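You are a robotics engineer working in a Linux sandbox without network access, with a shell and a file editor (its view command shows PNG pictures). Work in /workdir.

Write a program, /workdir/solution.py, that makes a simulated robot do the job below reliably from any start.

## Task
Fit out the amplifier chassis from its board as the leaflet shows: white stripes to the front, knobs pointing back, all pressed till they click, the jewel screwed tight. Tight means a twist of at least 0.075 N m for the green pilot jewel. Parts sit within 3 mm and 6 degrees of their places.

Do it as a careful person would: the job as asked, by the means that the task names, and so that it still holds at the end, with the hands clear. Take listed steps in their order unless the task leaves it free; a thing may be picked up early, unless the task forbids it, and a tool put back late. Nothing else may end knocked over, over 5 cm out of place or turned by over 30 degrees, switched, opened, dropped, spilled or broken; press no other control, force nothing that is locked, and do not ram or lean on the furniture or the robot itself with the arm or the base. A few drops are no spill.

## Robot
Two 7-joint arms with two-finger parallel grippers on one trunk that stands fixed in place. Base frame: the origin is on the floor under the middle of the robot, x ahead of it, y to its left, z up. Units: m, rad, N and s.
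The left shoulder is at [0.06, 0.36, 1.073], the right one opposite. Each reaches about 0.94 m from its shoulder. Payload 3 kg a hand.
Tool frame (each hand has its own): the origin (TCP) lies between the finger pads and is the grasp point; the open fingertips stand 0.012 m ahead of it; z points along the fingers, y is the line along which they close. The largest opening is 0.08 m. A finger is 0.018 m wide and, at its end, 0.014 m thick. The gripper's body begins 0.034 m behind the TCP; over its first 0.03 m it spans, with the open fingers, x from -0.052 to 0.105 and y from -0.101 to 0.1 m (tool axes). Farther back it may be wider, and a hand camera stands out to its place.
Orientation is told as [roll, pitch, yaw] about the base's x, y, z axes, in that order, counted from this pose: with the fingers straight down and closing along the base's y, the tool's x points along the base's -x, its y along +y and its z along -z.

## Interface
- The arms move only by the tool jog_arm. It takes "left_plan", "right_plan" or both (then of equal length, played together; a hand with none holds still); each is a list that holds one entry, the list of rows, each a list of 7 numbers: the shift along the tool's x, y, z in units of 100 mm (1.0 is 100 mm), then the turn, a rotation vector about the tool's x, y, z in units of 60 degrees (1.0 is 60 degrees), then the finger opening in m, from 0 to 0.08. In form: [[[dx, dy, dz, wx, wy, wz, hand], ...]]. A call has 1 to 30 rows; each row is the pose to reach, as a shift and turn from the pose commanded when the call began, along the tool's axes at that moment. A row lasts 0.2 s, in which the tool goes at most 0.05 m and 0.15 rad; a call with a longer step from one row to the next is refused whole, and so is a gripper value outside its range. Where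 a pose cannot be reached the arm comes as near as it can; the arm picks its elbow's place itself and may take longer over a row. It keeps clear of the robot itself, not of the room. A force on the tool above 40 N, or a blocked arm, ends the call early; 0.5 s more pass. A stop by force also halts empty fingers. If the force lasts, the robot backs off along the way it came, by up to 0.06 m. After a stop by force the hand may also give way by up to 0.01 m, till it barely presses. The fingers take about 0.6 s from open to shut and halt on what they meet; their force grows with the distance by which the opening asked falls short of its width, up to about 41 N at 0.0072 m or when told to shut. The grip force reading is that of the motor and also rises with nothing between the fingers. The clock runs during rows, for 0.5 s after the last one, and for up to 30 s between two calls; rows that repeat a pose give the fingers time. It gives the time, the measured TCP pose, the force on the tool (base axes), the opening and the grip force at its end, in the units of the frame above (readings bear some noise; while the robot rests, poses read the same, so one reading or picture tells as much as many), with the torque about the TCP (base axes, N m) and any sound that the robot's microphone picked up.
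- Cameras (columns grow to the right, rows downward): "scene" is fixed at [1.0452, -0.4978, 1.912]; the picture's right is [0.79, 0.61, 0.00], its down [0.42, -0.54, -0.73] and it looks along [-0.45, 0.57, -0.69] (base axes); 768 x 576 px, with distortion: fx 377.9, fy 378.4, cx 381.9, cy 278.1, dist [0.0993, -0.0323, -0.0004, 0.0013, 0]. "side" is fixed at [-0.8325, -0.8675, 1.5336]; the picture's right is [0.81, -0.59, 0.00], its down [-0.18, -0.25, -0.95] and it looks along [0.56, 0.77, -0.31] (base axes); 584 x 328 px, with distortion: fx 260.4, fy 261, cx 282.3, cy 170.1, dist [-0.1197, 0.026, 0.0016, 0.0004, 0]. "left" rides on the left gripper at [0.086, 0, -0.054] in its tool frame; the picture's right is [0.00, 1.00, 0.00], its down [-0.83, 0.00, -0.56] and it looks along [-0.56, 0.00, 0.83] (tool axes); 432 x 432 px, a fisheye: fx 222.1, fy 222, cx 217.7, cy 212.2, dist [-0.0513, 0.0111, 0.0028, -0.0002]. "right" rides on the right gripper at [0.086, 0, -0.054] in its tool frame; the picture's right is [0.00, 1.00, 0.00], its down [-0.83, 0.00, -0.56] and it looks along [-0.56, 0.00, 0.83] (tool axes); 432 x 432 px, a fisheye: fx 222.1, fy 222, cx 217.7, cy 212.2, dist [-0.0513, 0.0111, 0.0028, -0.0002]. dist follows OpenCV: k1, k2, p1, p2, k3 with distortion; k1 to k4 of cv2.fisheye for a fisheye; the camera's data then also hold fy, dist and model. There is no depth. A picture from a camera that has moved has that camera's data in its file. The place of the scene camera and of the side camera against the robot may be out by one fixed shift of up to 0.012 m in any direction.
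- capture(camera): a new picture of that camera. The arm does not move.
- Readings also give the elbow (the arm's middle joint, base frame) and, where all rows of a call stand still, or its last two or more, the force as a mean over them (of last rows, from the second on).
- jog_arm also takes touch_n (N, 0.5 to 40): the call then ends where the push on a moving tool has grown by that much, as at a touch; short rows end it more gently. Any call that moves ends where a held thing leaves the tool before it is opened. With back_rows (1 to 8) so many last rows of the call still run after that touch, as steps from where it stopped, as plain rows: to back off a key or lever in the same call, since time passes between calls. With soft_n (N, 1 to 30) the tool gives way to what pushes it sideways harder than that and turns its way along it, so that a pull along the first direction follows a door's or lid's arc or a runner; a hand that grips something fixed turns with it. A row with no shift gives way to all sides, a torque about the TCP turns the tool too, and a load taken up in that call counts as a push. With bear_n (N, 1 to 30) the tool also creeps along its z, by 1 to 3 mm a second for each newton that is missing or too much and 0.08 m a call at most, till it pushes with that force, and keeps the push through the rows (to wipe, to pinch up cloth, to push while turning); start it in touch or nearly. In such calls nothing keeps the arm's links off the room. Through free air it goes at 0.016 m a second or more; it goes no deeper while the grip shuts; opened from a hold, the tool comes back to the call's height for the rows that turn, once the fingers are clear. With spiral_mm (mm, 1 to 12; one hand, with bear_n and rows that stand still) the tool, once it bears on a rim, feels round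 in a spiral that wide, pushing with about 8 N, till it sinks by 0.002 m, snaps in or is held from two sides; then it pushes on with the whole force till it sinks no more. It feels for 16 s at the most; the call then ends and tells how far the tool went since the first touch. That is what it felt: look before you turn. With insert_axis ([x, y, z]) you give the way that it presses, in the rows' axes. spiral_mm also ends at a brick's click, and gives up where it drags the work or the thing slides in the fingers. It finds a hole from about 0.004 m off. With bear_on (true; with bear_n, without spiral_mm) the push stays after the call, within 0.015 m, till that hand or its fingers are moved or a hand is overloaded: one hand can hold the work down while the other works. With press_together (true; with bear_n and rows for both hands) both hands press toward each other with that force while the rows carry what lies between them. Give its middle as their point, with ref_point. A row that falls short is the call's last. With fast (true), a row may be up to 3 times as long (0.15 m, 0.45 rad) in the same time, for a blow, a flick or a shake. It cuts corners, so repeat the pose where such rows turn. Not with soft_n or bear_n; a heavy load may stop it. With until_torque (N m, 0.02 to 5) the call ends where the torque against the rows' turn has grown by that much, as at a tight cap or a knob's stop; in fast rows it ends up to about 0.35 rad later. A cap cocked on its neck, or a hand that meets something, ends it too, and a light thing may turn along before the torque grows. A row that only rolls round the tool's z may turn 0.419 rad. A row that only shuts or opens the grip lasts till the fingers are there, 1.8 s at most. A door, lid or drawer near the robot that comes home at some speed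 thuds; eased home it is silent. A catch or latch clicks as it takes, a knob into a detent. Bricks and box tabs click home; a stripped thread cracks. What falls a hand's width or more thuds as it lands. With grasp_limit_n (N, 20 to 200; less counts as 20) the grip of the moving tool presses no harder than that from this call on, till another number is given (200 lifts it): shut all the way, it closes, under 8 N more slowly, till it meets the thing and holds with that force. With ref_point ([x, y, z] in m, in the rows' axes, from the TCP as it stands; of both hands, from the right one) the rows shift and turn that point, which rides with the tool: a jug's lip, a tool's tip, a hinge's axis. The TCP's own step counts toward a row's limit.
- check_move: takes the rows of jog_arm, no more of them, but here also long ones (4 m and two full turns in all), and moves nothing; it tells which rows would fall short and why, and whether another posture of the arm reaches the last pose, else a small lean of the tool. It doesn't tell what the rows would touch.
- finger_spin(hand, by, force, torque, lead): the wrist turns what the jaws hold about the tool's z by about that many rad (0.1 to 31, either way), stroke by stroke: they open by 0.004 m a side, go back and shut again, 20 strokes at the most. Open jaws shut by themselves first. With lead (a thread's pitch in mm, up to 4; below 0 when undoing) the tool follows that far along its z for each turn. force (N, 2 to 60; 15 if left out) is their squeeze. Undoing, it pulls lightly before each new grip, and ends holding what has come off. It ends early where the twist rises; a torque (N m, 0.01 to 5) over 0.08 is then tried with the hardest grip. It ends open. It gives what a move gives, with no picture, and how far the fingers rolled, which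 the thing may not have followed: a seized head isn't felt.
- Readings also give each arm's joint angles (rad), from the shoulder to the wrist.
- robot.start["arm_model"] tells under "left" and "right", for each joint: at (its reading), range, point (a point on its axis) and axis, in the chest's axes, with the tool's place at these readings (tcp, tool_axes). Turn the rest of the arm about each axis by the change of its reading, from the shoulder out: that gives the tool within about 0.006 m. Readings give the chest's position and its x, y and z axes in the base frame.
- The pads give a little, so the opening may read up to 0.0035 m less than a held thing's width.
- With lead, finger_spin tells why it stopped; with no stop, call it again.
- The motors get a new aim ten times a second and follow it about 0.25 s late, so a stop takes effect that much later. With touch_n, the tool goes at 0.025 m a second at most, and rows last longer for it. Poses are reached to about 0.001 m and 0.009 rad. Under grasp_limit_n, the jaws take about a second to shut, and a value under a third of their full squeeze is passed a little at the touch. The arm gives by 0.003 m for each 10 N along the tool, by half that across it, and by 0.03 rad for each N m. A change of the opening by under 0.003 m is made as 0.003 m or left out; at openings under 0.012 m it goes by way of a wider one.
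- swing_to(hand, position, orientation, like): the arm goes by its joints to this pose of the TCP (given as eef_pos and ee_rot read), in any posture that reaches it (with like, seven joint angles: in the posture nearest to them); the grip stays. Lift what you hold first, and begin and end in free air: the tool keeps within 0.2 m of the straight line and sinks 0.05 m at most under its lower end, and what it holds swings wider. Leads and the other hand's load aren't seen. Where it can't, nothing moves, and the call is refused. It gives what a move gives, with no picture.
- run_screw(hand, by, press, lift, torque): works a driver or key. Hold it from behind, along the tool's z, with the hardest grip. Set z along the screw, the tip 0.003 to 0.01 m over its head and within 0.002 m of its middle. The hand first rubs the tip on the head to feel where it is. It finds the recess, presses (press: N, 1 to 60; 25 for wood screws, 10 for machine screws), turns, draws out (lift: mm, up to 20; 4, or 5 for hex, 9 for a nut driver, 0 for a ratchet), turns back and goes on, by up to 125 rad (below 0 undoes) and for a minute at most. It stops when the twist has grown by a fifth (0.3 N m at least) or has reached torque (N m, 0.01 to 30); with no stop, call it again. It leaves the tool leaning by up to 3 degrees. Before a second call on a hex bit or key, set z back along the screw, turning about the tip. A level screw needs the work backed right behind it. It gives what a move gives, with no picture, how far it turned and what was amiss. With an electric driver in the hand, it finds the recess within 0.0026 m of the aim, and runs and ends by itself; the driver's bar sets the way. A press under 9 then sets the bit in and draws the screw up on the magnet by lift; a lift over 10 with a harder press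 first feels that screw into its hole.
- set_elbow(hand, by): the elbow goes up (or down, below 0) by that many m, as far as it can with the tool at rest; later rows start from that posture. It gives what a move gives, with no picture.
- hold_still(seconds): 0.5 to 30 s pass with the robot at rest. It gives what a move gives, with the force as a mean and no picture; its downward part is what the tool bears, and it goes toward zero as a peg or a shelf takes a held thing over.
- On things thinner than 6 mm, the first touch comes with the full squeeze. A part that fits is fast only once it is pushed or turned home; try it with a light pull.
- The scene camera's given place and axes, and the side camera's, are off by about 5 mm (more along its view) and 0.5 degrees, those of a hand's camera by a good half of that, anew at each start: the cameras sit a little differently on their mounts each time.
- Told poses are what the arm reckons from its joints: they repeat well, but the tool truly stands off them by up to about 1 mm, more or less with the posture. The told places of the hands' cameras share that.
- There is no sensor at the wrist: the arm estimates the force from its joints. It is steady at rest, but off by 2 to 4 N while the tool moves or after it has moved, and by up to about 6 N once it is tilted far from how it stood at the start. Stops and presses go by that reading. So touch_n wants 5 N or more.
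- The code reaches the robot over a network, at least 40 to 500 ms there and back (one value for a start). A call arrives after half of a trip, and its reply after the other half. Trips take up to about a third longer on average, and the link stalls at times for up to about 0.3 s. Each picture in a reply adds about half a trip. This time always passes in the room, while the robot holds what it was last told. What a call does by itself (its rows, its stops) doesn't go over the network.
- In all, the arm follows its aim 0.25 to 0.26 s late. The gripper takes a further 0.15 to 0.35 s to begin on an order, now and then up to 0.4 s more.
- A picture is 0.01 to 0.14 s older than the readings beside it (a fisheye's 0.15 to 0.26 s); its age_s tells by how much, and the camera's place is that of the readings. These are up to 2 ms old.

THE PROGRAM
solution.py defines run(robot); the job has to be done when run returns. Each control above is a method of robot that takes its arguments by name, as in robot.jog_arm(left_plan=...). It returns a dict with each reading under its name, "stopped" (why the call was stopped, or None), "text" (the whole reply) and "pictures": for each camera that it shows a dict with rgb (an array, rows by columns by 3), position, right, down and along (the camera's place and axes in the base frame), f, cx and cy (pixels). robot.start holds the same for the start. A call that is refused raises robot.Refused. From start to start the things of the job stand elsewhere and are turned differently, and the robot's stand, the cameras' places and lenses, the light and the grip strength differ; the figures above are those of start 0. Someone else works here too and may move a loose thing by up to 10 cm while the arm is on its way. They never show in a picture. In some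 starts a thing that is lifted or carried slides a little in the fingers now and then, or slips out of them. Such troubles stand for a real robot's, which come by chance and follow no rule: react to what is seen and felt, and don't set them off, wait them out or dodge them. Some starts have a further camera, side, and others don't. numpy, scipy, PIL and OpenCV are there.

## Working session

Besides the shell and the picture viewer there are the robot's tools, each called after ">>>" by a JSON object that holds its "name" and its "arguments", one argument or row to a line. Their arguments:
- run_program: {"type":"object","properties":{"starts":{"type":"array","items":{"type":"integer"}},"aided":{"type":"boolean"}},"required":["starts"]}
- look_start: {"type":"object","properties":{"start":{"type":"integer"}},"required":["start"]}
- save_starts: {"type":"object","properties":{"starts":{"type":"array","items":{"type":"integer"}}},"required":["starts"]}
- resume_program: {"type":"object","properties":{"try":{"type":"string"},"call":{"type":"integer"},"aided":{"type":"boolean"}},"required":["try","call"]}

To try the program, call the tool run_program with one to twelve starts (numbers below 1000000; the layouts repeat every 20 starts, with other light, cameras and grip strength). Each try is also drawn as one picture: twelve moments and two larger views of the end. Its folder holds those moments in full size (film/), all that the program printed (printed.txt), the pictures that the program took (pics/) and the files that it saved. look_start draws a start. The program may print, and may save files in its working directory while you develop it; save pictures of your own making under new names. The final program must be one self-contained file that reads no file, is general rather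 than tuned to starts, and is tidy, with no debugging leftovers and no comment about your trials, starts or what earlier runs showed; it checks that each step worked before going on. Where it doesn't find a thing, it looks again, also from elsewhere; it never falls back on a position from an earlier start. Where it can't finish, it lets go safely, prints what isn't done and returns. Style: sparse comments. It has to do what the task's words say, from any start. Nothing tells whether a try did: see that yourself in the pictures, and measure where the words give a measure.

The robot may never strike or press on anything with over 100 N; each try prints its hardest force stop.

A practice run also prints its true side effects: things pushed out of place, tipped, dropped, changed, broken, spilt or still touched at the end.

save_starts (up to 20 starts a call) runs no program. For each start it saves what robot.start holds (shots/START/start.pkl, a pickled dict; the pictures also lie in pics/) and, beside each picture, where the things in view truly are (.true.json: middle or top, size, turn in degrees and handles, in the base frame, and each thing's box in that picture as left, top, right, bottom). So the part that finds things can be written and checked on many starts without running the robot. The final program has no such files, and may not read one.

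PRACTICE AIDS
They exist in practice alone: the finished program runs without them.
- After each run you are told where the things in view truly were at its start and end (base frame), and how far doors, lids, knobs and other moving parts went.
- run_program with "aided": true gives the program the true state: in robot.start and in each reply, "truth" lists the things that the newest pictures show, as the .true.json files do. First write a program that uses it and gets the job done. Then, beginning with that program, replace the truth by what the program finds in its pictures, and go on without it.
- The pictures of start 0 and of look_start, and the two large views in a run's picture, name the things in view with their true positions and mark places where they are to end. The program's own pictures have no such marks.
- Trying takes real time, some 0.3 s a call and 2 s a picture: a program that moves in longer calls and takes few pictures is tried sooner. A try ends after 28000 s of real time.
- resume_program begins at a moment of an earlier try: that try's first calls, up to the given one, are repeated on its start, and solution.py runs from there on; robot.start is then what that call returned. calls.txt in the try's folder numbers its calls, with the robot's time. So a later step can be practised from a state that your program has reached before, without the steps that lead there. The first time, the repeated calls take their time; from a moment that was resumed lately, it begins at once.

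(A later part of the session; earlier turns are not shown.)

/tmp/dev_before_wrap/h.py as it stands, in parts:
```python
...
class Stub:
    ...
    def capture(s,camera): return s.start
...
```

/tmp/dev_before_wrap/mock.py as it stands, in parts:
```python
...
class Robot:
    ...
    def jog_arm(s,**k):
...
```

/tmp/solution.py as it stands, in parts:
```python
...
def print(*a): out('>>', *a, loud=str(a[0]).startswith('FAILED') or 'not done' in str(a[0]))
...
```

>>> {"name": "run_program", "arguments": {
  "starts": [58,59,60,61,62,63,64,65,66,67],
  "aided": false
}}

```text
start 58: the program ran to its end; ended at 816 s after 378 calls; force stops 0; side effects: none; picture: runs/040_start58/film.png
truly, at the start (base frame, m): blue filter can middle [0.75, 0.365, 0.934], turned -65.0 degrees; brown-based rectifier valve middle [0.75, 0.29, 0.937], turned -120.0 degrees; tall power valve middle [0.825, 0.29, 0.947], turned -75.0 degrees; tall power valve middle [0.825, 0.365, 0.947], turned -110.0 degrees; small preamp valve middle [0.825, -0.172, 0.924], turned -90.0 degrees; small preamp valve middle [0.825, -0.227, 0.924], turned -90.0 degrees; small preamp valve middle [0.825, -0.282, 0.924], turned -90.0 degrees; valve shield middle [0.75, -0.172, 0.926], turned -90.0 degrees; valve shield middle [0.75, -0.227, 0.926], turned -90.0 degrees; valve shield middle [0.75, -0.282, 0.926], turned -90.0 degrees; oxblood pointer knob middle [0.68, 0.29, 0.904], turned -50.0 degrees; oxblood pointer knob middle [0.68, 0.365, 0.904], turned -115.0 degrees; green pilot jewel middle [0.68, -0.225, 0.903], turned -90.0 degrees; amplifier chassis middle [0.763, 0.05, 0.954], turned -90.0 degrees; amplifier kit board middle [0.755, 0.05, 0.894], turned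 -90.0 degrees; amplifier leaflet middle [0.745, 0.64, 1.013], turned -90.0 degrees
truly, at the end (base frame, m): blue filter can middle [0.747, 0.195, 0.982], turned -90.0 degrees; brown-based rectifier valve middle [0.747, 0.125, 0.985], turned -90.0 degrees; tall power valve middle [0.816, 0.09, 0.995], turned -92.0 degrees; tall power valve middle [0.815, 0.02, 0.995], turned -92.0 degrees; valve shield middle [0.747, 0.025, 0.976], turned -100.0 degrees; valve shield middle [0.747, -0.03, 0.976], turned -9.0 degrees; valve shield middle [0.747, -0.085, 0.976], turned -60.0 degrees; oxblood pointer knob middle [0.697, 0.0, 0.954], turned -91.0 degrees; oxblood pointer knob middle [0.697, -0.06, 0.954], turned -91.0 degrees; green pilot jewel middle [0.697, 0.16, 0.955], turned 143.0 degrees; amplifier leaflet middle [0.745, 0.64, 1.013], turned -90.0 degrees; flux cleaner spray trigger middle [0.955, -0.39, 1.06], turned to -0.0 degrees (shut 0.0, open 20.0); amplifier chassis middle [0.763, 0.05, 0.954], turned -90.0 degrees; amplifier kit board middle [0.755, 0.05, 0.894], turned -90.0 degrees
truly, parts that move: flux cleaner spray trigger turns from 0 (shut) to 20 (open) degrees: -0 at the start, -0 to -0 on the way, -0 at the end; cell tester test button slides from 0 (shut) to 4 (open) mm: -0 at the start, -0 to -0 on the way, -0 at the end; tester bay spring contact slides from 0 (shut) to 5 (open) mm: -0 at the start, -0 to -0 on the way, -0 at the end
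fitted the jewel
fitted the knob
fitted the knob
fitted the power valve
fitted the power valve
fitted the rectifier
fitted the filter can
fitted the preamp valve
fitted the preamp valve
fitted the preamp valve
fitted the shield
fitted the shield
fitted the shield

start 59: the program ran to its end; ended at 762 s after 380 calls; force stops 0; side effects: none; picture: runs/040_start59/film.png
truly, at the start (base frame, m): blue filter can middle [0.75, 0.365, 0.934], turned -65.0 degrees; brown-based rectifier valve middle [0.75, 0.29, 0.937], turned -120.0 degrees; tall power valve middle [0.825, 0.29, 0.947], turned -75.0 degrees; tall power valve middle [0.825, 0.365, 0.947], turned -110.0 degrees; small preamp valve middle [0.825, -0.172, 0.924], turned -90.0 degrees; small preamp valve middle [0.825, -0.227, 0.924], turned -90.0 degrees; small preamp valve middle [0.825, -0.282, 0.924], turned -90.0 degrees; valve shield middle [0.75, -0.172, 0.926], turned -90.0 degrees; valve shield middle [0.75, -0.227, 0.926], turned -90.0 degrees; valve shield middle [0.75, -0.282, 0.926], turned -90.0 degrees; oxblood pointer knob middle [0.68, 0.29, 0.904], turned -50.0 degrees; oxblood pointer knob middle [0.68, 0.365, 0.904], turned -115.0 degrees; green pilot jewel middle [0.68, -0.225, 0.903], turned -90.0 degrees; amplifier chassis middle [0.763, 0.05, 0.954], turned -90.0 degrees; flux cleaner spray trigger middle [0.955, -0.39, 1.06], turned to -0.0 degrees (shut 0.0, open 20.0); amplifier kit board middle [0.755, 0.05, 0.894], turned -90.0 degrees
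truly, at the end (base frame, m): blue filter can middle [0.747, 0.195, 0.982], turned -91.0 degrees; brown-based rectifier valve middle [0.748, 0.125, 0.985], turned -90.0 degrees; tall power valve middle [0.816, 0.09, 0.995], turned -91.0 degrees; tall power valve middle [0.816, 0.02, 0.995], turned -92.0 degrees; valve shield middle [0.747, 0.025, 0.976], turned -105.0 degrees; valve shield middle [0.747, -0.03, 0.976], turned -15.0 degrees; valve shield middle [0.747, -0.085, 0.976], turned -60.0 degrees; oxblood pointer knob middle [0.697, 0.0, 0.954], turned -90.0 degrees; oxblood pointer knob middle [0.697, -0.06, 0.954], turned -90.0 degrees; green pilot jewel middle [0.697, 0.16, 0.955], turned -151.0 degrees; amplifier leaflet middle [0.745, 0.64, 1.013], turned -90.0 degrees; flux cleaner spray trigger middle [0.955, -0.39, 1.06], turned to -0.0 degrees (shut 0.0, open 20.0); amplifier chassis middle [0.763, 0.05, 0.954], turned -90.0 degrees; amplifier kit board middle [0.755, 0.05, 0.894], turned -90.0 degrees
truly, parts that move: flux cleaner spray trigger turns from 0 (shut) to 20 (open) degrees: -0 at the start, -0 to -0 on the way, -0 at the end; tester bay spring contact slides from 0 (shut) to 5 (open) mm: -0 at the start, -0 to -0 on the way, -0 at the end; cell tester test button slides from 0 (shut) to 4 (open) mm: -0 at the start, -0 to -0 on the way, -0 at the end
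fitted the jewel
fitted the knob
fitted the knob
fitted the power valve
fitted the power valve
fitted the rectifier
fitted the filter can
fitted the preamp valve
fitted the preamp valve
fitted the preamp valve
fitted the shield
fitted the shield
fitted the shield

start 60: the program ran to its end; ended at 906 s after 382 calls; force stops 1, the hardest at 43 N; side effects: none; picture: runs/040_start60/film.png
truly, at the start (base frame, m): blue filter can middle [0.75, 0.365, 0.934], turned -65.0 degrees; brown-based rectifier valve middle [0.75, 0.29, 0.937], turned -120.0 degrees; tall power valve middle [0.825, 0.29, 0.947], turned -75.0 degrees; tall power valve middle [0.825, 0.365, 0.947], turned -110.0 degrees; small preamp valve middle [0.825, -0.172, 0.924], turned -90.0 degrees; small preamp valve middle [0.825, -0.227, 0.924], turned -90.0 degrees; small preamp valve middle [0.825, -0.282, 0.924], turned -90.0 degrees; valve shield middle [0.75, -0.172, 0.926], turned -90.0 degrees; valve shield middle [0.75, -0.227, 0.926], turned -90.0 degrees; valve shield middle [0.75, -0.282, 0.926], turned -90.0 degrees; oxblood pointer knob middle [0.68, 0.29, 0.904], turned -50.0 degrees; oxblood pointer knob middle [0.68, 0.365, 0.904], turned -115.0 degrees; green pilot jewel middle [0.68, -0.225, 0.903], turned -90.0 degrees; flux cleaner spray trigger middle [0.955, -0.39, 1.06], turned to -0.0 degrees (shut 0.0, open 20.0); amplifier chassis middle [0.763, 0.05, 0.954], turned -90.0 degrees
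truly, at the end (base frame, m): blue filter can middle [0.747, 0.195, 0.982], turned -90.0 degrees; brown-based rectifier valve middle [0.748, 0.125, 0.985], turned -90.0 degrees; tall power valve middle [0.816, 0.09, 0.995], turned -91.0 degrees; tall power valve middle [0.816, 0.02, 0.995], turned -91.0 degrees; valve shield middle [0.747, 0.025, 0.976], turned -102.0 degrees; valve shield middle [0.747, -0.03, 0.976], turned -9.0 degrees; valve shield middle [0.747, -0.085, 0.976], turned -60.0 degrees; oxblood pointer knob middle [0.697, 0.0, 0.954], turned -90.0 degrees; oxblood pointer knob middle [0.697, -0.06, 0.954], turned -91.0 degrees; green pilot jewel middle [0.697, 0.16, 0.955], turned -149.0 degrees; amplifier leaflet middle [0.737, 0.646, 1.013], turned -91.0 degrees; amplifier chassis middle [0.763, 0.05, 0.954], turned -90.0 degrees; amplifier kit board middle [0.755, 0.05, 0.894], turned -90.0 degrees
truly, parts that move: flux cleaner spray trigger turns from 0 (shut) to 20 (open) degrees: -0 at the start, -0 to -0 on the way, -0 at the end; tester bay spring contact slides from 0 (shut) to 5 (open) mm: -0 at the start, -0 to -0 on the way, -0 at the end; cell tester test button slides from 0 (shut) to 4 (open) mm: -0 at the start, -0 to -0 on the way, -0 at the end
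fitted the jewel
fitted the knob
the knob sits askew; trying again
fitted the knob
fitted the power valve
fitted the power valve
fitted the rectifier
fitted the filter can
fitted the preamp valve
fitted the preamp valve
fitted the preamp valve
fitted the shield
fitted the shield
fitted the shield

start 61: the program ran to its end; ended at 808 s after 382 calls; force stops 1, the hardest at 40 N; side effects: none; picture: runs/040_start61/film.png
truly, at the start (base frame, m): blue filter can middle [0.75, 0.365, 0.934], turned -65.0 degrees; brown-based rectifier valve middle [0.75, 0.29, 0.937], turned -120.0 degrees; tall power valve middle [0.825, 0.29, 0.947], turned -75.0 degrees; tall power valve middle [0.825, 0.365, 0.947], turned -110.0 degrees; small preamp valve middle [0.825, -0.172, 0.924], turned -90.0 degrees; small preamp valve middle [0.825, -0.227, 0.924], turned -90.0 degrees; small preamp valve middle [0.825, -0.282, 0.924], turned -90.0 degrees; valve shield middle [0.75, -0.172, 0.926], turned -90.0 degrees; valve shield middle [0.75, -0.227, 0.926], turned -90.0 degrees; valve shield middle [0.75, -0.282, 0.926], turned -90.0 degrees; oxblood pointer knob middle [0.68, 0.29, 0.904], turned -50.0 degrees; oxblood pointer knob middle [0.68, 0.365, 0.904], turned -115.0 degrees; green pilot jewel middle [0.68, -0.225, 0.903], turned -90.0 degrees; amplifier chassis middle [0.763, 0.05, 0.954], turned -90.0 degrees; amplifier kit board middle [0.755, 0.05, 0.894], turned -90.0 degrees
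truly, at the end (base frame, m): blue filter can middle [0.747, 0.195, 0.982], turned -91.0 degrees; brown-based rectifier valve middle [0.747, 0.125, 0.985], turned -91.0 degrees; tall power valve middle [0.816, 0.09, 0.995], turned -89.0 degrees; tall power valve middle [0.816, 0.02, 0.995], turned -90.0 degrees; small preamp valve middle [0.747, 0.025, 0.975], turned -100.0 degrees; small preamp valve middle [0.747, -0.03, 0.975], turned -89.0 degrees; small preamp valve middle [0.747, -0.085, 0.975], turned -55.0 degrees; valve shield middle [0.747, 0.025, 0.976], turned -104.0 degrees; valve shield middle [0.747, -0.03, 0.976], turned -10.0 degrees; valve shield middle [0.747, -0.085, 0.976], turned -60.0 degrees; oxblood pointer knob middle [0.697, 0.0, 0.954], turned -90.0 degrees; oxblood pointer knob middle [0.697, -0.06, 0.954], turned -91.0 degrees; green pilot jewel middle [0.697, 0.16, 0.955], turned -149.0 degrees; amplifier leaflet middle [0.751, 0.64, 1.013], turned -93.0 degrees; flux cleaner spray trigger middle [0.955, -0.39, 1.06], turned to -0.0 degrees (shut 0.0, open 20.0); amplifier chassis middle [0.763, 0.05, 0.954], turned -90.0 degrees
truly, parts that move: flux cleaner spray trigger turns from 0 (shut) to 20 (open) degrees: -0 at the start, -0 to -0 on the way, -0 at the end; tester bay spring contact slides from 0 (shut) to 5 (open) mm: -0 at the start, -0 to -0 on the way, -0 at the end; cell tester test button slides from 0 (shut) to 4 (open) mm: -0 at the start, -0 to -0 on the way, -0 at the end
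fitted the jewel
fitted the knob
fitted the knob
fitted the power valve
fitted the power valve
fitted the rectifier
fitted the filter can
fitted the preamp valve
fitted the preamp valve
fitted the preamp valve
fitted the shield
fitted the shield
fitted the shield

start 62: the program ran to its end; ended at 844 s after 373 calls; force stops 0; side effects: none; picture: runs/040_start62/film.png
truly, at the start (base frame, m): blue filter can middle [0.75, 0.365, 0.934], turned -65.0 degrees; brown-based rectifier valve middle [0.75, 0.29, 0.937], turned -120.0 degrees; tall power valve middle [0.825, 0.29, 0.947], turned -75.0 degrees; tall power valve middle [0.825, 0.365, 0.947], turned -110.0 degrees; small preamp valve middle [0.825, -0.172, 0.924], turned -90.0 degrees; small preamp valve middle [0.825, -0.227, 0.924], turned -90.0 degrees; small preamp valve middle [0.825, -0.282, 0.924], turned -90.0 degrees; valve shield middle [0.75, -0.172, 0.926], turned -90.0 degrees; valve shield middle [0.75, -0.227, 0.926], turned -90.0 degrees; valve shield middle [0.75, -0.282, 0.926], turned -90.0 degrees; oxblood pointer knob middle [0.68, 0.29, 0.904], turned -50.0 degrees; oxblood pointer knob middle [0.68, 0.365, 0.904], turned -115.0 degrees; green pilot jewel middle [0.68, -0.225, 0.903], turned -90.0 degrees
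truly, at the end (base frame, m): blue filter can middle [0.747, 0.195, 0.982], turned -92.0 degrees; brown-based rectifier valve middle [0.748, 0.125, 0.985], turned -90.0 degrees; tall power valve middle [0.815, 0.09, 0.995], turned -89.0 degrees; tall power valve middle [0.816, 0.02, 0.995], turned -89.0 degrees; valve shield middle [0.747, 0.025, 0.976], turned -104.0 degrees; valve shield middle [0.747, -0.03, 0.976], turned -11.0 degrees; valve shield middle [0.747, -0.085, 0.976], turned -60.0 degrees; oxblood pointer knob middle [0.697, 0.0, 0.954], turned -90.0 degrees; oxblood pointer knob middle [0.697, -0.06, 0.954], turned -90.0 degrees; green pilot jewel middle [0.697, 0.16, 0.955], turned -150.0 degrees; amplifier leaflet middle [0.771, 0.647, 1.013], turned -88.0 degrees; flux cleaner spray trigger middle [0.955, -0.39, 1.06], turned to -0.0 degrees (shut 0.0, open 20.0); amplifier chassis middle [0.763, 0.05, 0.954], turned -90.0 degrees; amplifier kit board middle [0.755, 0.05, 0.894], turned -90.0 degrees
truly, parts that move: flux cleaner spray trigger turns from 0 (shut) to 20 (open) degrees: -0 at the start, -0 to -0 on the way, -0 at the end; cell tester test button slides from 0 (shut) to 4 (open) mm: -0 at the start, -0 to -0 on the way, -0 at the end; tester bay spring contact slides from 0 (shut) to 5 (open) mm: -0 at the start, -0 to -0 on the way, -0 at the end
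fitted the jewel
fitted the knob
fitted the knob
fitted the power valve
fitted the power valve
fitted the rectifier
fitted the filter can
fitted the preamp valve
fitted the preamp valve
fitted the preamp valve
fitted the shield
fitted the shield
fitted the shield

start 63: the program ran to its end; ended at 1169 s after 526 calls; force stops 0; side effects: none; picture: runs/040_start63/film.png
truly, at the start (base frame, m): blue filter can middle [0.75, 0.365, 0.934], turned -65.0 degrees; brown-based rectifier valve middle [0.75, 0.29, 0.937], turned -120.0 degrees; tall power valve middle [0.825, 0.29, 0.947], turned -75.0 degrees; tall power valve middle [0.825, 0.365, 0.947], turned -110.0 degrees; small preamp valve middle [0.825, -0.172, 0.924], turned -90.0 degrees; small preamp valve middle [0.825, -0.227, 0.924], turned -90.0 degrees; small preamp valve middle [0.825, -0.282, 0.924], turned -90.0 degrees; valve shield middle [0.75, -0.172, 0.926], turned -90.0 degrees; valve shield middle [0.75, -0.227, 0.926], turned -90.0 degrees; valve shield middle [0.75, -0.282, 0.926], turned -90.0 degrees; oxblood pointer knob middle [0.68, 0.29, 0.904], turned -50.0 degrees; oxblood pointer knob middle [0.68, 0.365, 0.904], turned -115.0 degrees; green pilot jewel middle [0.68, -0.225, 0.903], turned -90.0 degrees; flux cleaner spray trigger middle [0.955, -0.39, 1.06], turned to -0.0 degrees (shut 0.0, open 20.0); amplifier chassis middle [0.763, 0.05, 0.954], turned -90.0 degrees; pedal enclosure middle [0.925, -0.24, 0.895], turned 180.0 degrees
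truly, at the end (base frame, m): blue filter can middle [0.747, 0.195, 0.982], turned -91.0 degrees; brown-based rectifier valve middle [0.747, 0.125, 0.985], turned -91.0 degrees; tall power valve middle [0.816, 0.09, 0.995], turned -88.0 degrees; tall power valve middle [0.816, 0.02, 0.995], turned -89.0 degrees; small preamp valve middle [0.747, -0.085, 0.975], turned 5.0 degrees; small preamp valve middle [0.747, 0.025, 0.975], turned -16.0 degrees; small preamp valve middle [0.747, -0.03, 0.975], turned -54.0 degrees; valve shield middle [0.747, 0.025, 0.976], turned -100.0 degrees; valve shield middle [0.747, -0.03, 0.976], turned -14.0 degrees; valve shield middle [0.747, -0.085, 0.976], turned -60.0 degrees; oxblood pointer knob middle [0.697, 0.0, 0.954], turned -88.0 degrees; oxblood pointer knob middle [0.697, -0.06, 0.954], turned -90.0 degrees; green pilot jewel middle [0.697, 0.16, 0.955], turned -167.0 degrees; amplifier leaflet middle [0.752, 0.642, 1.013], turned -93.0 degrees; flux cleaner spray trigger middle [0.955, -0.39, 1.06], turned to -0.0 degrees (shut 0.0, open 20.0); amplifier chassis middle [0.763, 0.05, 0.954], turned -90.0 degrees
truly, parts that move: flux cleaner spray trigger turns from 0 (shut) to 20 (open) degrees: -0 at the start, -0 to -0 on the way, -0 at the end; cell tester test button slides from 0 (shut) to 4 (open) mm: -0 at the start, -0 to -0 on the way, -0 at the end; tester bay spring contact slides from 0 (shut) to 5 (open) mm: -0 at the start, -0 to -0 on the way, -0 at the end
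fitted the jewel
things round the knob have moved; trying again
fitted the knob
fitted the knob
fitted the power valve
fitted the power valve
fitted the rectifier
fitted the filter can
the preamp valve slipped out of the fingers; trying again
fitted the preamp valve
fitted the preamp valve
fitted the preamp valve
fitted the shield
fitted the shield
fitted the shield

start 64: the program ran to its end; ended at 748 s after 387 calls; force stops 0; side effects: none; picture: runs/040_start64/film.png
truly, at the start (base frame, m): blue filter can middle [0.75, 0.365, 0.934], turned -65.0 degrees; brown-based rectifier valve middle [0.75, 0.29, 0.937], turned -120.0 degrees; tall power valve middle [0.825, 0.29, 0.947], turned -75.0 degrees; tall power valve middle [0.825, 0.365, 0.947], turned -110.0 degrees; small preamp valve middle [0.825, -0.172, 0.924], turned -90.0 degrees; small preamp valve middle [0.825, -0.227, 0.924], turned -90.0 degrees; small preamp valve middle [0.825, -0.282, 0.924], turned -90.0 degrees; valve shield middle [0.75, -0.172, 0.926], turned -90.0 degrees; valve shield middle [0.75, -0.227, 0.926], turned -90.0 degrees; valve shield middle [0.75, -0.282, 0.926], turned -90.0 degrees; oxblood pointer knob middle [0.68, 0.29, 0.904], turned -50.0 degrees; oxblood pointer knob middle [0.68, 0.365, 0.904], turned -115.0 degrees; green pilot jewel middle [0.68, -0.225, 0.903], turned -90.0 degrees; amplifier chassis middle [0.763, 0.05, 0.954], turned -90.0 degrees; amplifier kit board middle [0.755, 0.05, 0.894], turned -90.0 degrees
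truly, at the end (base frame, m): blue filter can middle [0.746, 0.195, 0.982], turned -91.0 degrees; brown-based rectifier valve middle [0.747, 0.125, 0.985], turned -90.0 degrees; tall power valve middle [0.815, 0.09, 0.995], turned -89.0 degrees; tall power valve middle [0.815, 0.02, 0.995], turned -94.0 degrees; small preamp valve middle [0.747, -0.03, 0.975], turned -88.0 degrees; valve shield middle [0.747, 0.025, 0.976], turned -100.0 degrees; valve shield middle [0.747, -0.03, 0.976], turned -12.0 degrees; valve shield middle [0.747, -0.085, 0.976], turned -60.0 degrees; oxblood pointer knob middle [0.697, -0.001, 0.954], turned -90.0 degrees; oxblood pointer knob middle [0.697, -0.061, 0.954], turned -90.0 degrees; green pilot jewel middle [0.697, 0.159, 0.955], turned -150.0 degrees; amplifier leaflet middle [0.745, 0.642, 1.013], turned -88.0 degrees; flux cleaner spray trigger middle [0.955, -0.39, 1.06], turned to -0.0 degrees (shut 0.0, open 20.0); amplifier chassis middle [0.763, 0.05, 0.954], turned -90.0 degrees; amplifier kit board middle [0.755, 0.05, 0.894], turned -90.0 degrees
truly, parts that move: flux cleaner spray trigger turns from 0 (shut) to 20 (open) degrees: -0 at the start, -0 to -0 on the way, -0 at the end; tester bay spring contact slides from 0 (shut) to 5 (open) mm: -0 at the start, -0 to -0 on the way, -0 at the end; cell tester test button slides from 0 (shut) to 4 (open) mm: -0 at the start, -0 to -0 on the way, -0 at the end
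the jewel did not go onto its thread; trying again
fitted the jewel
fitted the knob
fitted the knob
fitted the power valve
fitted the power valve
fitted the rectifier
fitted the filter can
fitted the preamp valve
fitted the preamp valve
fitted the preamp valve
fitted the shield
fitted the shield
fitted the shield

start 65: the program ran to its end; ended at 747 s after 371 calls; force stops 0; side effects: none; picture: runs/040_start65/film.png
truly, at the start (base frame, m): blue filter can middle [0.75, 0.365, 0.934], turned -65.0 degrees; brown-based rectifier valve middle [0.75, 0.29, 0.937], turned -120.0 degrees; tall power valve middle [0.825, 0.29, 0.947], turned -75.0 degrees; tall power valve middle [0.825, 0.365, 0.947], turned -110.0 degrees; small preamp valve middle [0.825, -0.172, 0.924], turned -90.0 degrees; small preamp valve middle [0.825, -0.227, 0.924], turned -90.0 degrees; small preamp valve middle [0.825, -0.282, 0.924], turned -90.0 degrees; valve shield middle [0.75, -0.172, 0.926], turned -90.0 degrees; valve shield middle [0.75, -0.227, 0.926], turned -90.0 degrees; valve shield middle [0.75, -0.282, 0.926], turned -90.0 degrees; oxblood pointer knob middle [0.68, 0.29, 0.904], turned -50.0 degrees; oxblood pointer knob middle [0.68, 0.365, 0.904], turned -115.0 degrees; green pilot jewel middle [0.68, -0.225, 0.903], turned -90.0 degrees; amplifier chassis middle [0.763, 0.05, 0.954], turned -90.0 degrees; amplifier kit board middle [0.755, 0.05, 0.894], turned -90.0 degrees; rechargeable cell middle [0.935, 0.23, 0.887], turned 180.0 degrees
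truly, at the end (base frame, m): blue filter can middle [0.747, 0.195, 0.982], turned -91.0 degrees; brown-based rectifier valve middle [0.748, 0.125, 0.985], turned -92.0 degrees; tall power valve middle [0.816, 0.09, 0.995], turned -89.0 degrees; tall power valve middle [0.816, 0.02, 0.995], turned -90.0 degrees; valve shield middle [0.747, 0.025, 0.976], turned -101.0 degrees; valve shield middle [0.747, -0.03, 0.976], turned -14.0 degrees; valve shield middle [0.747, -0.085, 0.976], turned -60.0 degrees; oxblood pointer knob middle [0.697, 0.0, 0.954], turned -91.0 degrees; oxblood pointer knob middle [0.697, -0.06, 0.954], turned -90.0 degrees; green pilot jewel middle [0.697, 0.16, 0.955], turned 177.0 degrees; amplifier leaflet middle [0.747, 0.64, 1.013], turned -92.0 degrees; amplifier chassis middle [0.763, 0.05, 0.954], turned -90.0 degrees; amplifier kit board middle [0.755, 0.05, 0.894], turned -90.0 degrees
truly, parts that move: flux cleaner spray trigger turns from 0 (shut) to 20 (open) degrees: -0 at the start, -0 to -0 on the way, -0 at the end; cell tester test button slides from 0 (shut) to 4 (open) mm: -0 at the start, -0 to -0 on the way, -0 at the end; tester bay spring contact slides from 0 (shut) to 5 (open) mm: -0 at the start, -0 to -0 on the way, -0 at the end
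fitted the jewel
fitted the knob
fitted the knob
fitted the power valve
fitted the power valve
fitted the rectifier
fitted the filter can
fitted the preamp valve
fitted the preamp valve
fitted the preamp valve
fitted the shield
fitted the shield
fitted the shield

start 66: the program ran to its end; ended at 789 s after 375 calls; force stops 0; side effects: none; picture: runs/040_start66/film.png
truly, at the start (base frame, m): blue filter can middle [0.75, 0.365, 0.934], turned -65.0 degrees; brown-based rectifier valve middle [0.75, 0.29, 0.937], turned -120.0 degrees; tall power valve middle [0.825, 0.29, 0.947], turned -75.0 degrees; tall power valve middle [0.825, 0.365, 0.947], turned -110.0 degrees; small preamp valve middle [0.825, -0.172, 0.924], turned -90.0 degrees; small preamp valve middle [0.825, -0.227, 0.924], turned -90.0 degrees; small preamp valve middle [0.825, -0.282, 0.924], turned -90.0 degrees; valve shield middle [0.75, -0.172, 0.926], turned -90.0 degrees; valve shield middle [0.75, -0.227, 0.926], turned -90.0 degrees; valve shield middle [0.75, -0.282, 0.926], turned -90.0 degrees; oxblood pointer knob middle [0.68, 0.29, 0.904], turned -50.0 degrees; oxblood pointer knob middle [0.68, 0.365, 0.904], turned -115.0 degrees; green pilot jewel middle [0.68, -0.225, 0.903], turned -90.0 degrees; amplifier chassis middle [0.763, 0.05, 0.954], turned -90.0 degrees; amplifier kit board middle [0.755, 0.05, 0.894], turned -90.0 degrees
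truly, at the end (base frame, m): blue filter can middle [0.747, 0.195, 0.982], turned -91.0 degrees; brown-based rectifier valve middle [0.747, 0.125, 0.985], turned -91.0 degrees; tall power valve middle [0.816, 0.09, 0.995], turned -89.0 degrees; tall power valve middle [0.816, 0.02, 0.995], turned -90.0 degrees; small preamp valve middle [0.747, 0.025, 0.975], turned -100.0 degrees; small preamp valve middle [0.747, -0.03, 0.975], turned -89.0 degrees; small preamp valve middle [0.747, -0.085, 0.975], turned -55.0 degrees; valve shield middle [0.747, 0.025, 0.976], turned -103.0 degrees; valve shield middle [0.747, -0.03, 0.976], turned -13.0 degrees; valve shield middle [0.747, -0.085, 0.976], turned -61.0 degrees; oxblood pointer knob middle [0.697, 0.0, 0.954], turned -91.0 degrees; oxblood pointer knob middle [0.697, -0.06, 0.954], turned -90.0 degrees; green pilot jewel middle [0.697, 0.16, 0.955], turned -153.0 degrees; amplifier leaflet middle [0.753, 0.639, 1.013], turned -88.0 degrees; flux cleaner spray trigger middle [0.955, -0.39, 1.06], turned to -0.0 degrees (shut 0.0, open 20.0); amplifier chassis middle [0.763, 0.05, 0.954], turned -90.0 degrees
truly, parts that move: flux cleaner spray trigger turns from 0 (shut) to 20 (open) degrees: -0 at the start, -0 to -0 on the way, -0 at the end; cell tester test button slides from 0 (shut) to 4 (open) mm: -0 at the start, -0 to -0 on the way, -0 at the end; tester bay spring contact slides from 0 (shut) to 5 (open) mm: -0 at the start, -0 to -0 on the way, -0 at the end
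fitted the jewel
fitted the knob
fitted the knob
fitted the power valve
fitted the power valve
fitted the rectifier
fitted the filter can
fitted the preamp valve
fitted the preamp valve
fitted the preamp valve
fitted the shield
fitted the shield
fitted the shield

start 67: the program ran to its end; ended at 740 s after 368 calls; force stops 0; side effects: none; picture: runs/040_start67/film.png
truly, at the start (base frame, m): blue filter can middle [0.75, 0.365, 0.934], turned -65.0 degrees; brown-based rectifier valve middle [0.75, 0.29, 0.937], turned -120.0 degrees; tall power valve middle [0.825, 0.29, 0.947], turned -75.0 degrees; tall power valve middle [0.825, 0.365, 0.947], turned -110.0 degrees; small preamp valve middle [0.825, -0.172, 0.924], turned -90.0 degrees; small preamp valve middle [0.825, -0.227, 0.924], turned -90.0 degrees; small preamp valve middle [0.825, -0.282, 0.924], turned -90.0 degrees; valve shield middle [0.75, -0.172, 0.926], turned -90.0 degrees; valve shield middle [0.75, -0.227, 0.926], turned -90.0 degrees; valve shield middle [0.75, -0.282, 0.926], turned -90.0 degrees; oxblood pointer knob middle [0.68, 0.29, 0.904], turned -50.0 degrees; oxblood pointer knob middle [0.68, 0.365, 0.904], turned -115.0 degrees; green pilot jewel middle [0.68, -0.225, 0.903], turned -90.0 degrees; amplifier chassis middle [0.763, 0.05, 0.954], turned -90.0 degrees; amplifier kit board middle [0.755, 0.05, 0.894], turned -90.0 degrees
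truly, at the end (base frame, m): blue filter can middle [0.747, 0.195, 0.982], turned -90.0 degrees; brown-based rectifier valve middle [0.748, 0.125, 0.985], turned -90.0 degrees; tall power valve middle [0.816, 0.09, 0.995], turned -92.0 degrees; tall power valve middle [0.816, 0.02, 0.995], turned -90.0 degrees; small preamp valve middle [0.747, 0.025, 0.975], turned -100.0 degrees; small preamp valve middle [0.748, -0.029, 0.975], turned -89.0 degrees; small preamp valve middle [0.747, -0.085, 0.975], turned -55.0 degrees; valve shield middle [0.747, 0.025, 0.976], turned -104.0 degrees; valve shield middle [0.747, -0.03, 0.976], turned -11.0 degrees; valve shield middle [0.747, -0.085, 0.976], turned -60.0 degrees; oxblood pointer knob middle [0.697, 0.0, 0.954], turned -90.0 degrees; oxblood pointer knob middle [0.697, -0.06, 0.954], turned -90.0 degrees; green pilot jewel middle [0.697, 0.16, 0.955], turned -148.0 degrees; amplifier leaflet middle [0.758, 0.643, 1.013], turned -89.0 degrees; flux cleaner spray trigger middle [0.955, -0.39, 1.06], turned to -0.0 degrees (shut 0.0, open 20.0); amplifier chassis middle [0.763, 0.05, 0.954], turned -90.0 degrees
truly, parts that move: flux cleaner spray trigger turns from 0 (shut) to 20 (open) degrees: -0 at the start, -0 to -0 on the way, -0 at the end; cell tester test button slides from 0 (shut) to 4 (open) mm: -0 at the start, -0 to -0 on the way, -0 at the end; tester bay spring contact slides from 0 (shut) to 5 (open) mm: -0 at the start, -0 to -0 on the way, -0 at the end
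fitted the jewel
fitted the knob
fitted the knob
fitted the power valve
fitted the power valve
fitted the rectifier
fitted the filter can
fitted the preamp valve
fitted the preamp valve
fitted the preamp valve
fitted the shield
fitted the shield
fitted the shield
```

```bash
cd /workdir/runs; ls 040_start58; head -c 1500 040_start58/calls.txt; echo; grep -n finger_spin 040_start58/calls.txt | cut -c1-330
```

```text
calls.txt
film
film.png
pics
printed.txt
solution.py
1 1.9 s jog_arm
2 3.8 s jog_arm
3 4.1 s capture
4 4.5 s capture
5 9.8 s jog_arm
6 10.9 s jog_arm
7 13.8 s jog_arm
8 14.0 s capture
9 17.1 s jog_arm
10 18.2 s jog_arm
11 18.5 s capture
12 21.5 s jog_arm
13 21.7 s capture
14 26.0 s jog_arm
15 27.2 s jog_arm
16 28.4 s jog_arm
17 32.0 s jog_arm
18 33.1 s jog_arm
19 34.3 s jog_arm
20 34.5 s capture
21 37.5 s jog_arm
22 37.8 s capture
23 40.8 s jog_arm
24 41.1 s capture
25 44.8 s jog_arm
26 46.0 s jog_arm
27 48.3 s jog_arm
28 49.9 s jog_arm
29 54.6 s jog_arm
30 54.9 s capture
31 57.9 s jog_arm
32 58.2 s capture
33 61.2 s jog_arm
34 61.4 s capture
35 68.0 s jog_arm
36 69.1 s jog_arm
37 70.3 s jog_arm
38 73.7 s jog_arm
39 74.8 s jog_arm
40 75.1 s capture
41 78.1 s jog_arm
42 78.4 s capture
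43 81.4 s jog_arm
44 81.6 s capture
45 86.8 s jog_arm
46 87.0 s capture
47 88.8 s jog_arm
48 90.8 s jog_arm
49 92.1 s jog_arm
50 93.7 s jog_arm
51 97.7 s jog_arm
52 98.9 s jog_arm
53 100.1 s jog_arm
54 100.3 s capture
55 101.8 s jog_arm
56 104.3 s jog_arm
57 105.5 s jog_arm
58 107.1 s jog_arm
59 108.2 s jog_arm
60 112.9 s jog_arm
61 114.1 s jog_arm
62 115.2 s jog_arm
63 119.2 s jog_arm
64 120.4 s jog_arm
65 120.6 s capture
66 122.4 s jog_arm
67 124.4 s jog_arm
68 125.7 s jog_arm
69 127.3 s jog_arm
70 131.0 s jog_arm
71 132.1 s jog_arm
72 132.4 s capture
73 133.8 s jog_arm
74 136.2 s jog_arm
75 137.6 s jog_arm
76 141.1 s jog_arm
77 149.1 s finger_spin
78 152.6 s jog_arm
79 160.6 s finger_spin
80 164.2 s jog_arm
81 172.1 s finger_spin
82 175.7 s jog_
77:77 149.1 s finger_spin
79:79 160.6 s finger_spin
81:81 172.1 s finger_spin
83:83 183.9 s finger_spin
85:85 195.8 s finger_spin
87:87 207.6 s finger_spin
89:89 219.5 s finger_spin
91:91 231.0 s finger_spin
93:93 242.8 s finger_spin
95:95 254.4 s finger_spin
97:97 266.2 s finger_spin
99:99 284.5 s finger_spin
101:101 301.1 s finger_spin
103:103 315.3 s finger_spin
```

View /workdir/runs/040_start63/film.png

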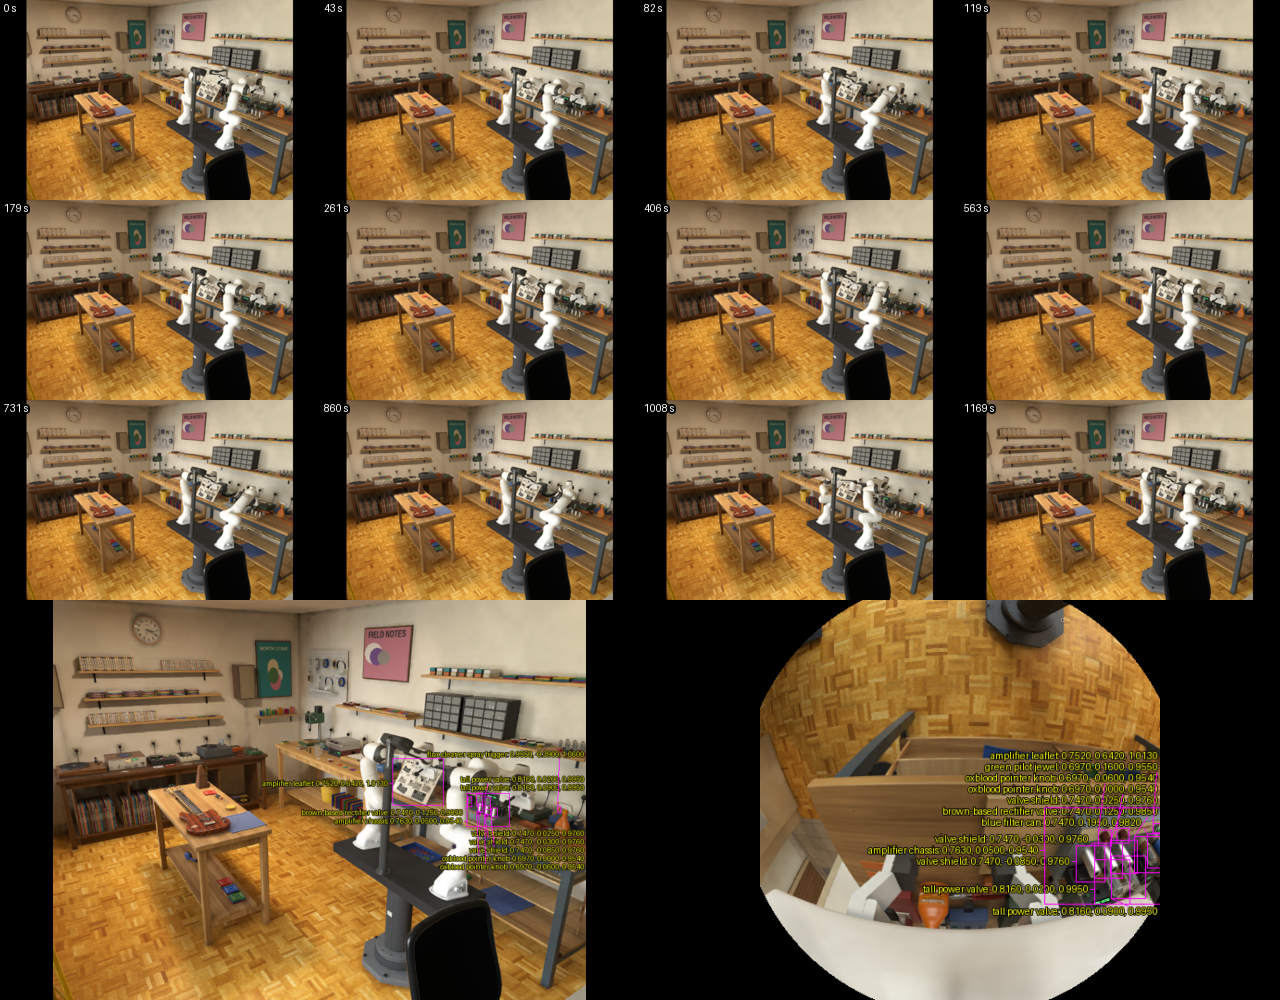

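```bash
cd /workdir/runs; for s in 58 59 60 61 62 63 64 65 66 67; do echo -n "$s: "; grep finger_spin 040_start$s/calls.txt | awk '{printf "%s(%d) ", $1, $2-p; p=$2} END {print NR}'; done; grep -h "torque'" 039_start5[356]/log.txt | tail -45 | cut -c1-260 | awk 'NR%15>8 || NR%15==0'
```

```text
58: 77(149) 79(11) 81(11) 83(11) 85(11) 87(11) 89(11) 91(11) 93(11) 95(11) 97(11) 99(18) 101(16) 103(14) 14
59: 72(131) 74(11) 76(11) 78(11) 80(11) 82(11) 84(11) 86(11) 88(11) 90(11) 92(11) 94(18) 96(15) 98(13) 14
60: 73(157) 75(11) 77(12) 79(12) 81(12) 83(12) 85(12) 87(12) 89(12) 91(12) 93(12) 95(19) 97(16) 99(14) 14
61: 78(145) 80(12) 82(11) 84(12) 86(11) 88(12) 90(12) 92(12) 94(12) 96(12) 98(12) 100(19) 102(15) 104(13) 14
62: 71(148) 73(12) 75(12) 77(12) 79(12) 81(12) 83(12) 85(12) 87(12) 89(12) 91(12) 93(18) 95(16) 97(14) 14
63: 74(143) 76(12) 78(11) 80(11) 82(11) 84(11) 86(11) 88(11) 90(11) 92(11) 94(11) 96(18) 98(15) 100(13) 14
64: 84(145) 86(11) 88(11) 90(11) 92(11) 94(11) 96(11) 98(11) 100(11) 102(11) 104(11) 106(18) 108(15) 110(14) 14
65: 75(135) 77(11) 79(11) 81(11) 83(11) 85(11) 87(11) 89(11) 91(11) 93(11) 95(11) 97(11) 99(15) 101(13) 103(13) 15
66: 72(136) 74(11) 76(11) 78(11) 80(11) 82(11) 84(11) 86(11) 88(11) 90(11) 92(11) 94(18) 96(15) 98(13) 14
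67: 73(132) 75(11) 77(11) 79(11) 81(11) 83(11) 85(11) 87(11) 89(11) 91(11) 93(11) 95(18) 97(15) 99(14) 14
 269.7 . l {'by': 1.5707963267948966, 'force': 15, 'torque': 0.1} [696.6 160.  963.3] [-0.1, 0.8, -0.1] 0.0321 fingers rolled: 1.571 strokes: 2 
 281.5 . l {'by': 1.5707963267948966, 'force': 15, 'torque': 0.1} [696.9 159.8 961.3] [0.4, 0.7, -1.1] 0.032 fingers rolled: 1.571 strokes: 2 
 293.5 . l {'by': 1.5707963267948966, 'force': 15, 'torque': 0.1} [696.4 160.2 961.9] [0.3, -0.2, -0.3] 0.0321 fingers rolled: 1.571 strokes: 2 
 312.0 . l {'by': 1.5707963267948966, 'force': 15, 'torque': 0.1} [696.9 159.9 962.1] [-0.7, 0.0, -0.3] 0.0321 fingers rolled: 1.082 strokes: 3 stopped: the twist at the wrist rose to the torque asked for 
 327.9 . l {'by': 0.5, 'force': 25, 'torque': 0.13} [696.8 159.6 961.9] [0.2, 0.3, -0.5] 0.0321 fingers rolled: 0.017 strokes: 2 stopped: the twist at the wrist rose to the torque asked for 
 342.2 . l {'by': 0.5, 'force': 25, 'torque': 0.13} [697.2 160.  962.1] [0.3, 0.3, -0.4] 0.0321 fingers rolled: 0.035 strokes: 2 stopped: the twist at the wrist rose to the torque asked for 
 130.7 . l {'by': 1.5707963267948966, 'force': 15, 'torque': 0.1} [697.1 160.2 964.1] [-0.4, 0.8, -0.8] 0.0318 fingers rolled: 1.571 strokes: 2 
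 235.0 . l {'by': 1.5707963267948966, 'force': 15, 'torque': 0.1} [697.1 160.4 962.4] [-0.2, 0.4, 0.9] 0.0321 fingers rolled: 1.571 strokes: 2 
 246.8 . l {'by': 1.5707963267948966, 'force': 15, 'torque': 0.1} [696.8 160.4 961.6] [0.2, 0.9, -0.9] 0.0321 fingers rolled: 1.571 strokes: 2 
 264.9 . l {'by': 1.5707963267948966, 'force': 15, 'torque': 0.1} [697.6 160.2 962.3] [0.4, 0.3, -0.5] 0.0321 fingers rolled: 1.1 strokes: 3 stopped: the twist at the wrist rose to the torque asked for 
 280.7 . l {'by': 0.5, 'force': 25, 'torque': 0.13} [696.9 160.1 962.4] [-0.5, -1.0, 0.1] 0.0321 fingers rolled: 0.035 strokes: 2 stopped: the twist at the wrist rose to the torque asked for 
 294.8 . l {'by': 0.5, 'force': 25, 'torque': 0.13} [696.4 159.6 962.6] [0.0, -0.2, -1.2] 0.0321 fingers rolled: 0.035 strokes: 2 stopped: the twist at the wrist rose to the torque asked for 
 134.2 . l {'by': 1.5707963267948966, 'force': 15, 'torque': 0.1} [697.5 159.7 964.6] [0.2, -1.5, 0.4] 0.0319 fingers rolled: 1.571 strokes: 2 
 145.7 . l {'by': 1.5707963267948966, 'force': 15, 'torque': 0.1} [697.1 159.9 964.8] [-1.0, -0.6, -1.3] 0.0319 fingers rolled: 1.571 strokes: 2 
 250.0 . l {'by': 1.5707963267948966, 'force': 15, 'torque': 0.1} [697.1 159.9 962.3] [-0.5, 0.3, -0.5] 0.0322 fingers rolled: 1.571 strokes: 2 
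 268.4 . l {'by': 1.5707963267948966, 'force': 15, 'torque': 0.1} [697.1 160.  961.4] [-1.9, -0.8, -2.4] 0.0322 fingers rolled: 1.1 strokes: 3 stopped: the twist at the wrist rose to the torque asked for 
 283.7 . l {'by': 0.5, 'force': 25, 'torque': 0.13} [696.8 160.3 962.7] [-1.0, -1.5, 0.4] 0.0319 fingers rolled: 0.035 strokes: 2 stopped: the twist at the wrist rose to the torque asked for 
 297.7 . l {'by': 0.5, 'force': 25, 'torque': 0.13} [697.2 160.2 961.7] [0.4, -1.4, -0.9] 0.0319 fingers rolled: 0.035 strokes: 2 stopped: the twist at the wrist rose to the torque asked for 
```

```bash
cd /workdir; cat > /tmp/probe.py <<'E'
import numpy as np
def run(robot):
    side = min(('left', 'right'), key=lambda s: np.hypot(*(np.array(robot.start[s + '_eef_pos'][:2]) - (0.697, 0.16))))
    def yaw():
        return [t['yaw'] for t in robot.capture(camera=side).get('truth', []) if 'jewel' in t['name']]
    def jog(w, o): return robot.jog_arm(**{side + '_plan': [[[0, 0, 0, 0, 0, w, o]] * 4]})
    before = yaw(); r = jog(0, 0.0); r = jog(0, 0.0); t0 = r[side + '_torque'][2]
    print(side, 'jewel yaw', before, yaw(), 'zero', t0)
    for k in range(10):
        r = jog(0.006, 0.0); t = r[side + '_torque'][2] - t0
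        print('twist %.3f' % t, 'hand %.1f' % np.degrees(r[side + '_ee_rot'][2]), 'jewel', yaw())
        if abs(t) > 0.11: break
    jog(0, 0.034); print('after', yaw())
E
cp /tmp/probe.py solution.py
```

```text
(no output)
```

>>> {"name": "resume_program", "arguments": {
  "try": "040_start58",
  "call": 103,
  "aided": true
}}

```text
start 58: the program ran to its end; ended at 328 s after 12 calls; force stops 0; side effects: none; picture: runs/041_start58/film.png
truly, at the start (base frame, m): blue filter can middle [0.75, 0.365, 0.934], turned -65.0 degrees; brown-based rectifier valve middle [0.75, 0.29, 0.937], turned -120.0 degrees; tall power valve middle [0.825, 0.29, 0.947], turned -75.0 degrees; tall power valve middle [0.825, 0.365, 0.947], turned -110.0 degrees; small preamp valve middle [0.825, -0.172, 0.924], turned -90.0 degrees; small preamp valve middle [0.825, -0.227, 0.924], turned -90.0 degrees; small preamp valve middle [0.825, -0.282, 0.924], turned -90.0 degrees; valve shield middle [0.75, -0.172, 0.926], turned -90.0 degrees; valve shield middle [0.75, -0.227, 0.926], turned -90.0 degrees; valve shield middle [0.75, -0.282, 0.926], turned -90.0 degrees; oxblood pointer knob middle [0.68, 0.29, 0.904], turned -50.0 degrees; oxblood pointer knob middle [0.68, 0.365, 0.904], turned -115.0 degrees; green pilot jewel middle [0.68, -0.225, 0.903], turned -90.0 degrees; amplifier chassis middle [0.763, 0.05, 0.954], turned -90.0 degrees; amplifier kit board middle [0.755, 0.05, 0.894], turned -90.0 degrees; amplifier leaflet middle [0.745, 0.64, 1.013], turned -90.0 degrees
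truly, at the end (base frame, m): blue filter can middle [0.75, 0.365, 0.934], turned -65.0 degrees; brown-based rectifier valve middle [0.75, 0.29, 0.937], turned -120.0 degrees; tall power valve middle [0.825, 0.29, 0.947], turned -75.0 degrees; tall power valve middle [0.825, 0.365, 0.947], turned -110.0 degrees; small preamp valve middle [0.825, -0.172, 0.924], turned -90.0 degrees; small preamp valve middle [0.825, -0.227, 0.924], turned -90.0 degrees; small preamp valve middle [0.825, -0.282, 0.924], turned -90.0 degrees; valve shield middle [0.75, -0.172, 0.926], turned -90.0 degrees; valve shield middle [0.75, -0.227, 0.926], turned -90.0 degrees; valve shield middle [0.75, -0.282, 0.926], turned -90.0 degrees; oxblood pointer knob middle [0.68, 0.29, 0.904], turned -50.0 degrees; oxblood pointer knob middle [0.68, 0.365, 0.904], turned -115.0 degrees; green pilot jewel middle [0.697, 0.16, 0.955], turned 142.0 degrees; amplifier chassis middle [0.763, 0.05, 0.954], turned -90.0 degrees; amplifier kit board middle [0.755, 0.05, 0.894], turned -90.0 degrees; rechargeable cell middle [0.935, 0.19, 0.887], turned -176.0 degrees
truly, parts that move: flux cleaner spray trigger turns from 0 (shut) to 20 (open) degrees: -0 at the start, -0 to -0 on the way, -0 at the end; cell tester test button slides from 0 (shut) to 4 (open) mm: -0 at the start, -0 to -0 on the way, -0 at the end
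left jewel yaw [143.0] [143.0] zero 0.0
twist 0.000 hand 40.3 jewel [143.0]
twist 0.100 hand 40.0 jewel [143.0]
twist 0.130 hand 39.7 jewel [142.0]
after [142.0]
```

>>> {"name": "resume_program", "arguments": {
  "try": "040_start65",
  "call": 103,
  "aided": true
}}

```text
start 65: the program ran to its end; ended at 312 s after 10 calls; force stops 0; side effects: none; picture: runs/042_start65/film.png
truly, at the start (base frame, m): blue filter can middle [0.75, 0.365, 0.934], turned -65.0 degrees; brown-based rectifier valve middle [0.75, 0.29, 0.937], turned -120.0 degrees; tall power valve middle [0.825, 0.29, 0.947], turned -75.0 degrees; tall power valve middle [0.825, 0.365, 0.947], turned -110.0 degrees; small preamp valve middle [0.825, -0.172, 0.924], turned -90.0 degrees; small preamp valve middle [0.825, -0.227, 0.924], turned -90.0 degrees; small preamp valve middle [0.825, -0.282, 0.924], turned -90.0 degrees; valve shield middle [0.75, -0.172, 0.926], turned -90.0 degrees; valve shield middle [0.75, -0.227, 0.926], turned -90.0 degrees; valve shield middle [0.75, -0.282, 0.926], turned -90.0 degrees; oxblood pointer knob middle [0.68, 0.29, 0.904], turned -50.0 degrees; oxblood pointer knob middle [0.68, 0.365, 0.904], turned -115.0 degrees; green pilot jewel middle [0.68, -0.225, 0.903], turned -90.0 degrees; amplifier chassis middle [0.763, 0.05, 0.954], turned -90.0 degrees; amplifier kit board middle [0.755, 0.05, 0.894], turned -90.0 degrees; rechargeable cell middle [0.935, 0.23, 0.887], turned 180.0 degrees
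truly, at the end (base frame, m): blue filter can middle [0.75, 0.365, 0.934], turned -65.0 degrees; brown-based rectifier valve middle [0.75, 0.29, 0.937], turned -120.0 degrees; tall power valve middle [0.825, 0.29, 0.947], turned -75.0 degrees; tall power valve middle [0.825, 0.365, 0.947], turned -110.0 degrees; small preamp valve middle [0.825, -0.172, 0.924], turned -90.0 degrees; small preamp valve middle [0.825, -0.227, 0.924], turned -90.0 degrees; small preamp valve middle [0.825, -0.282, 0.924], turned -90.0 degrees; valve shield middle [0.75, -0.172, 0.926], turned -90.0 degrees; valve shield middle [0.75, -0.227, 0.926], turned -90.0 degrees; valve shield middle [0.75, -0.282, 0.926], turned -90.0 degrees; oxblood pointer knob middle [0.68, 0.29, 0.904], turned -50.0 degrees; oxblood pointer knob middle [0.68, 0.365, 0.904], turned -115.0 degrees; green pilot jewel middle [0.697, 0.16, 0.955], turned 177.0 degrees; amplifier chassis middle [0.763, 0.05, 0.954], turned -90.0 degrees; amplifier kit board middle [0.755, 0.05, 0.894], turned -90.0 degrees; rechargeable cell middle [0.935, 0.15, 0.887], turned -172.0 degrees
truly, parts that move: flux cleaner spray trigger turns from 0 (shut) to 20 (open) degrees: -0 at the start, -0 to -0 on the way, -0 at the end
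left jewel yaw [177.0] [177.0] zero 0.09
twist 0.000 hand 50.7 jewel [177.0]
twist 0.200 hand 50.5 jewel [176.0]
after [177.0]
```

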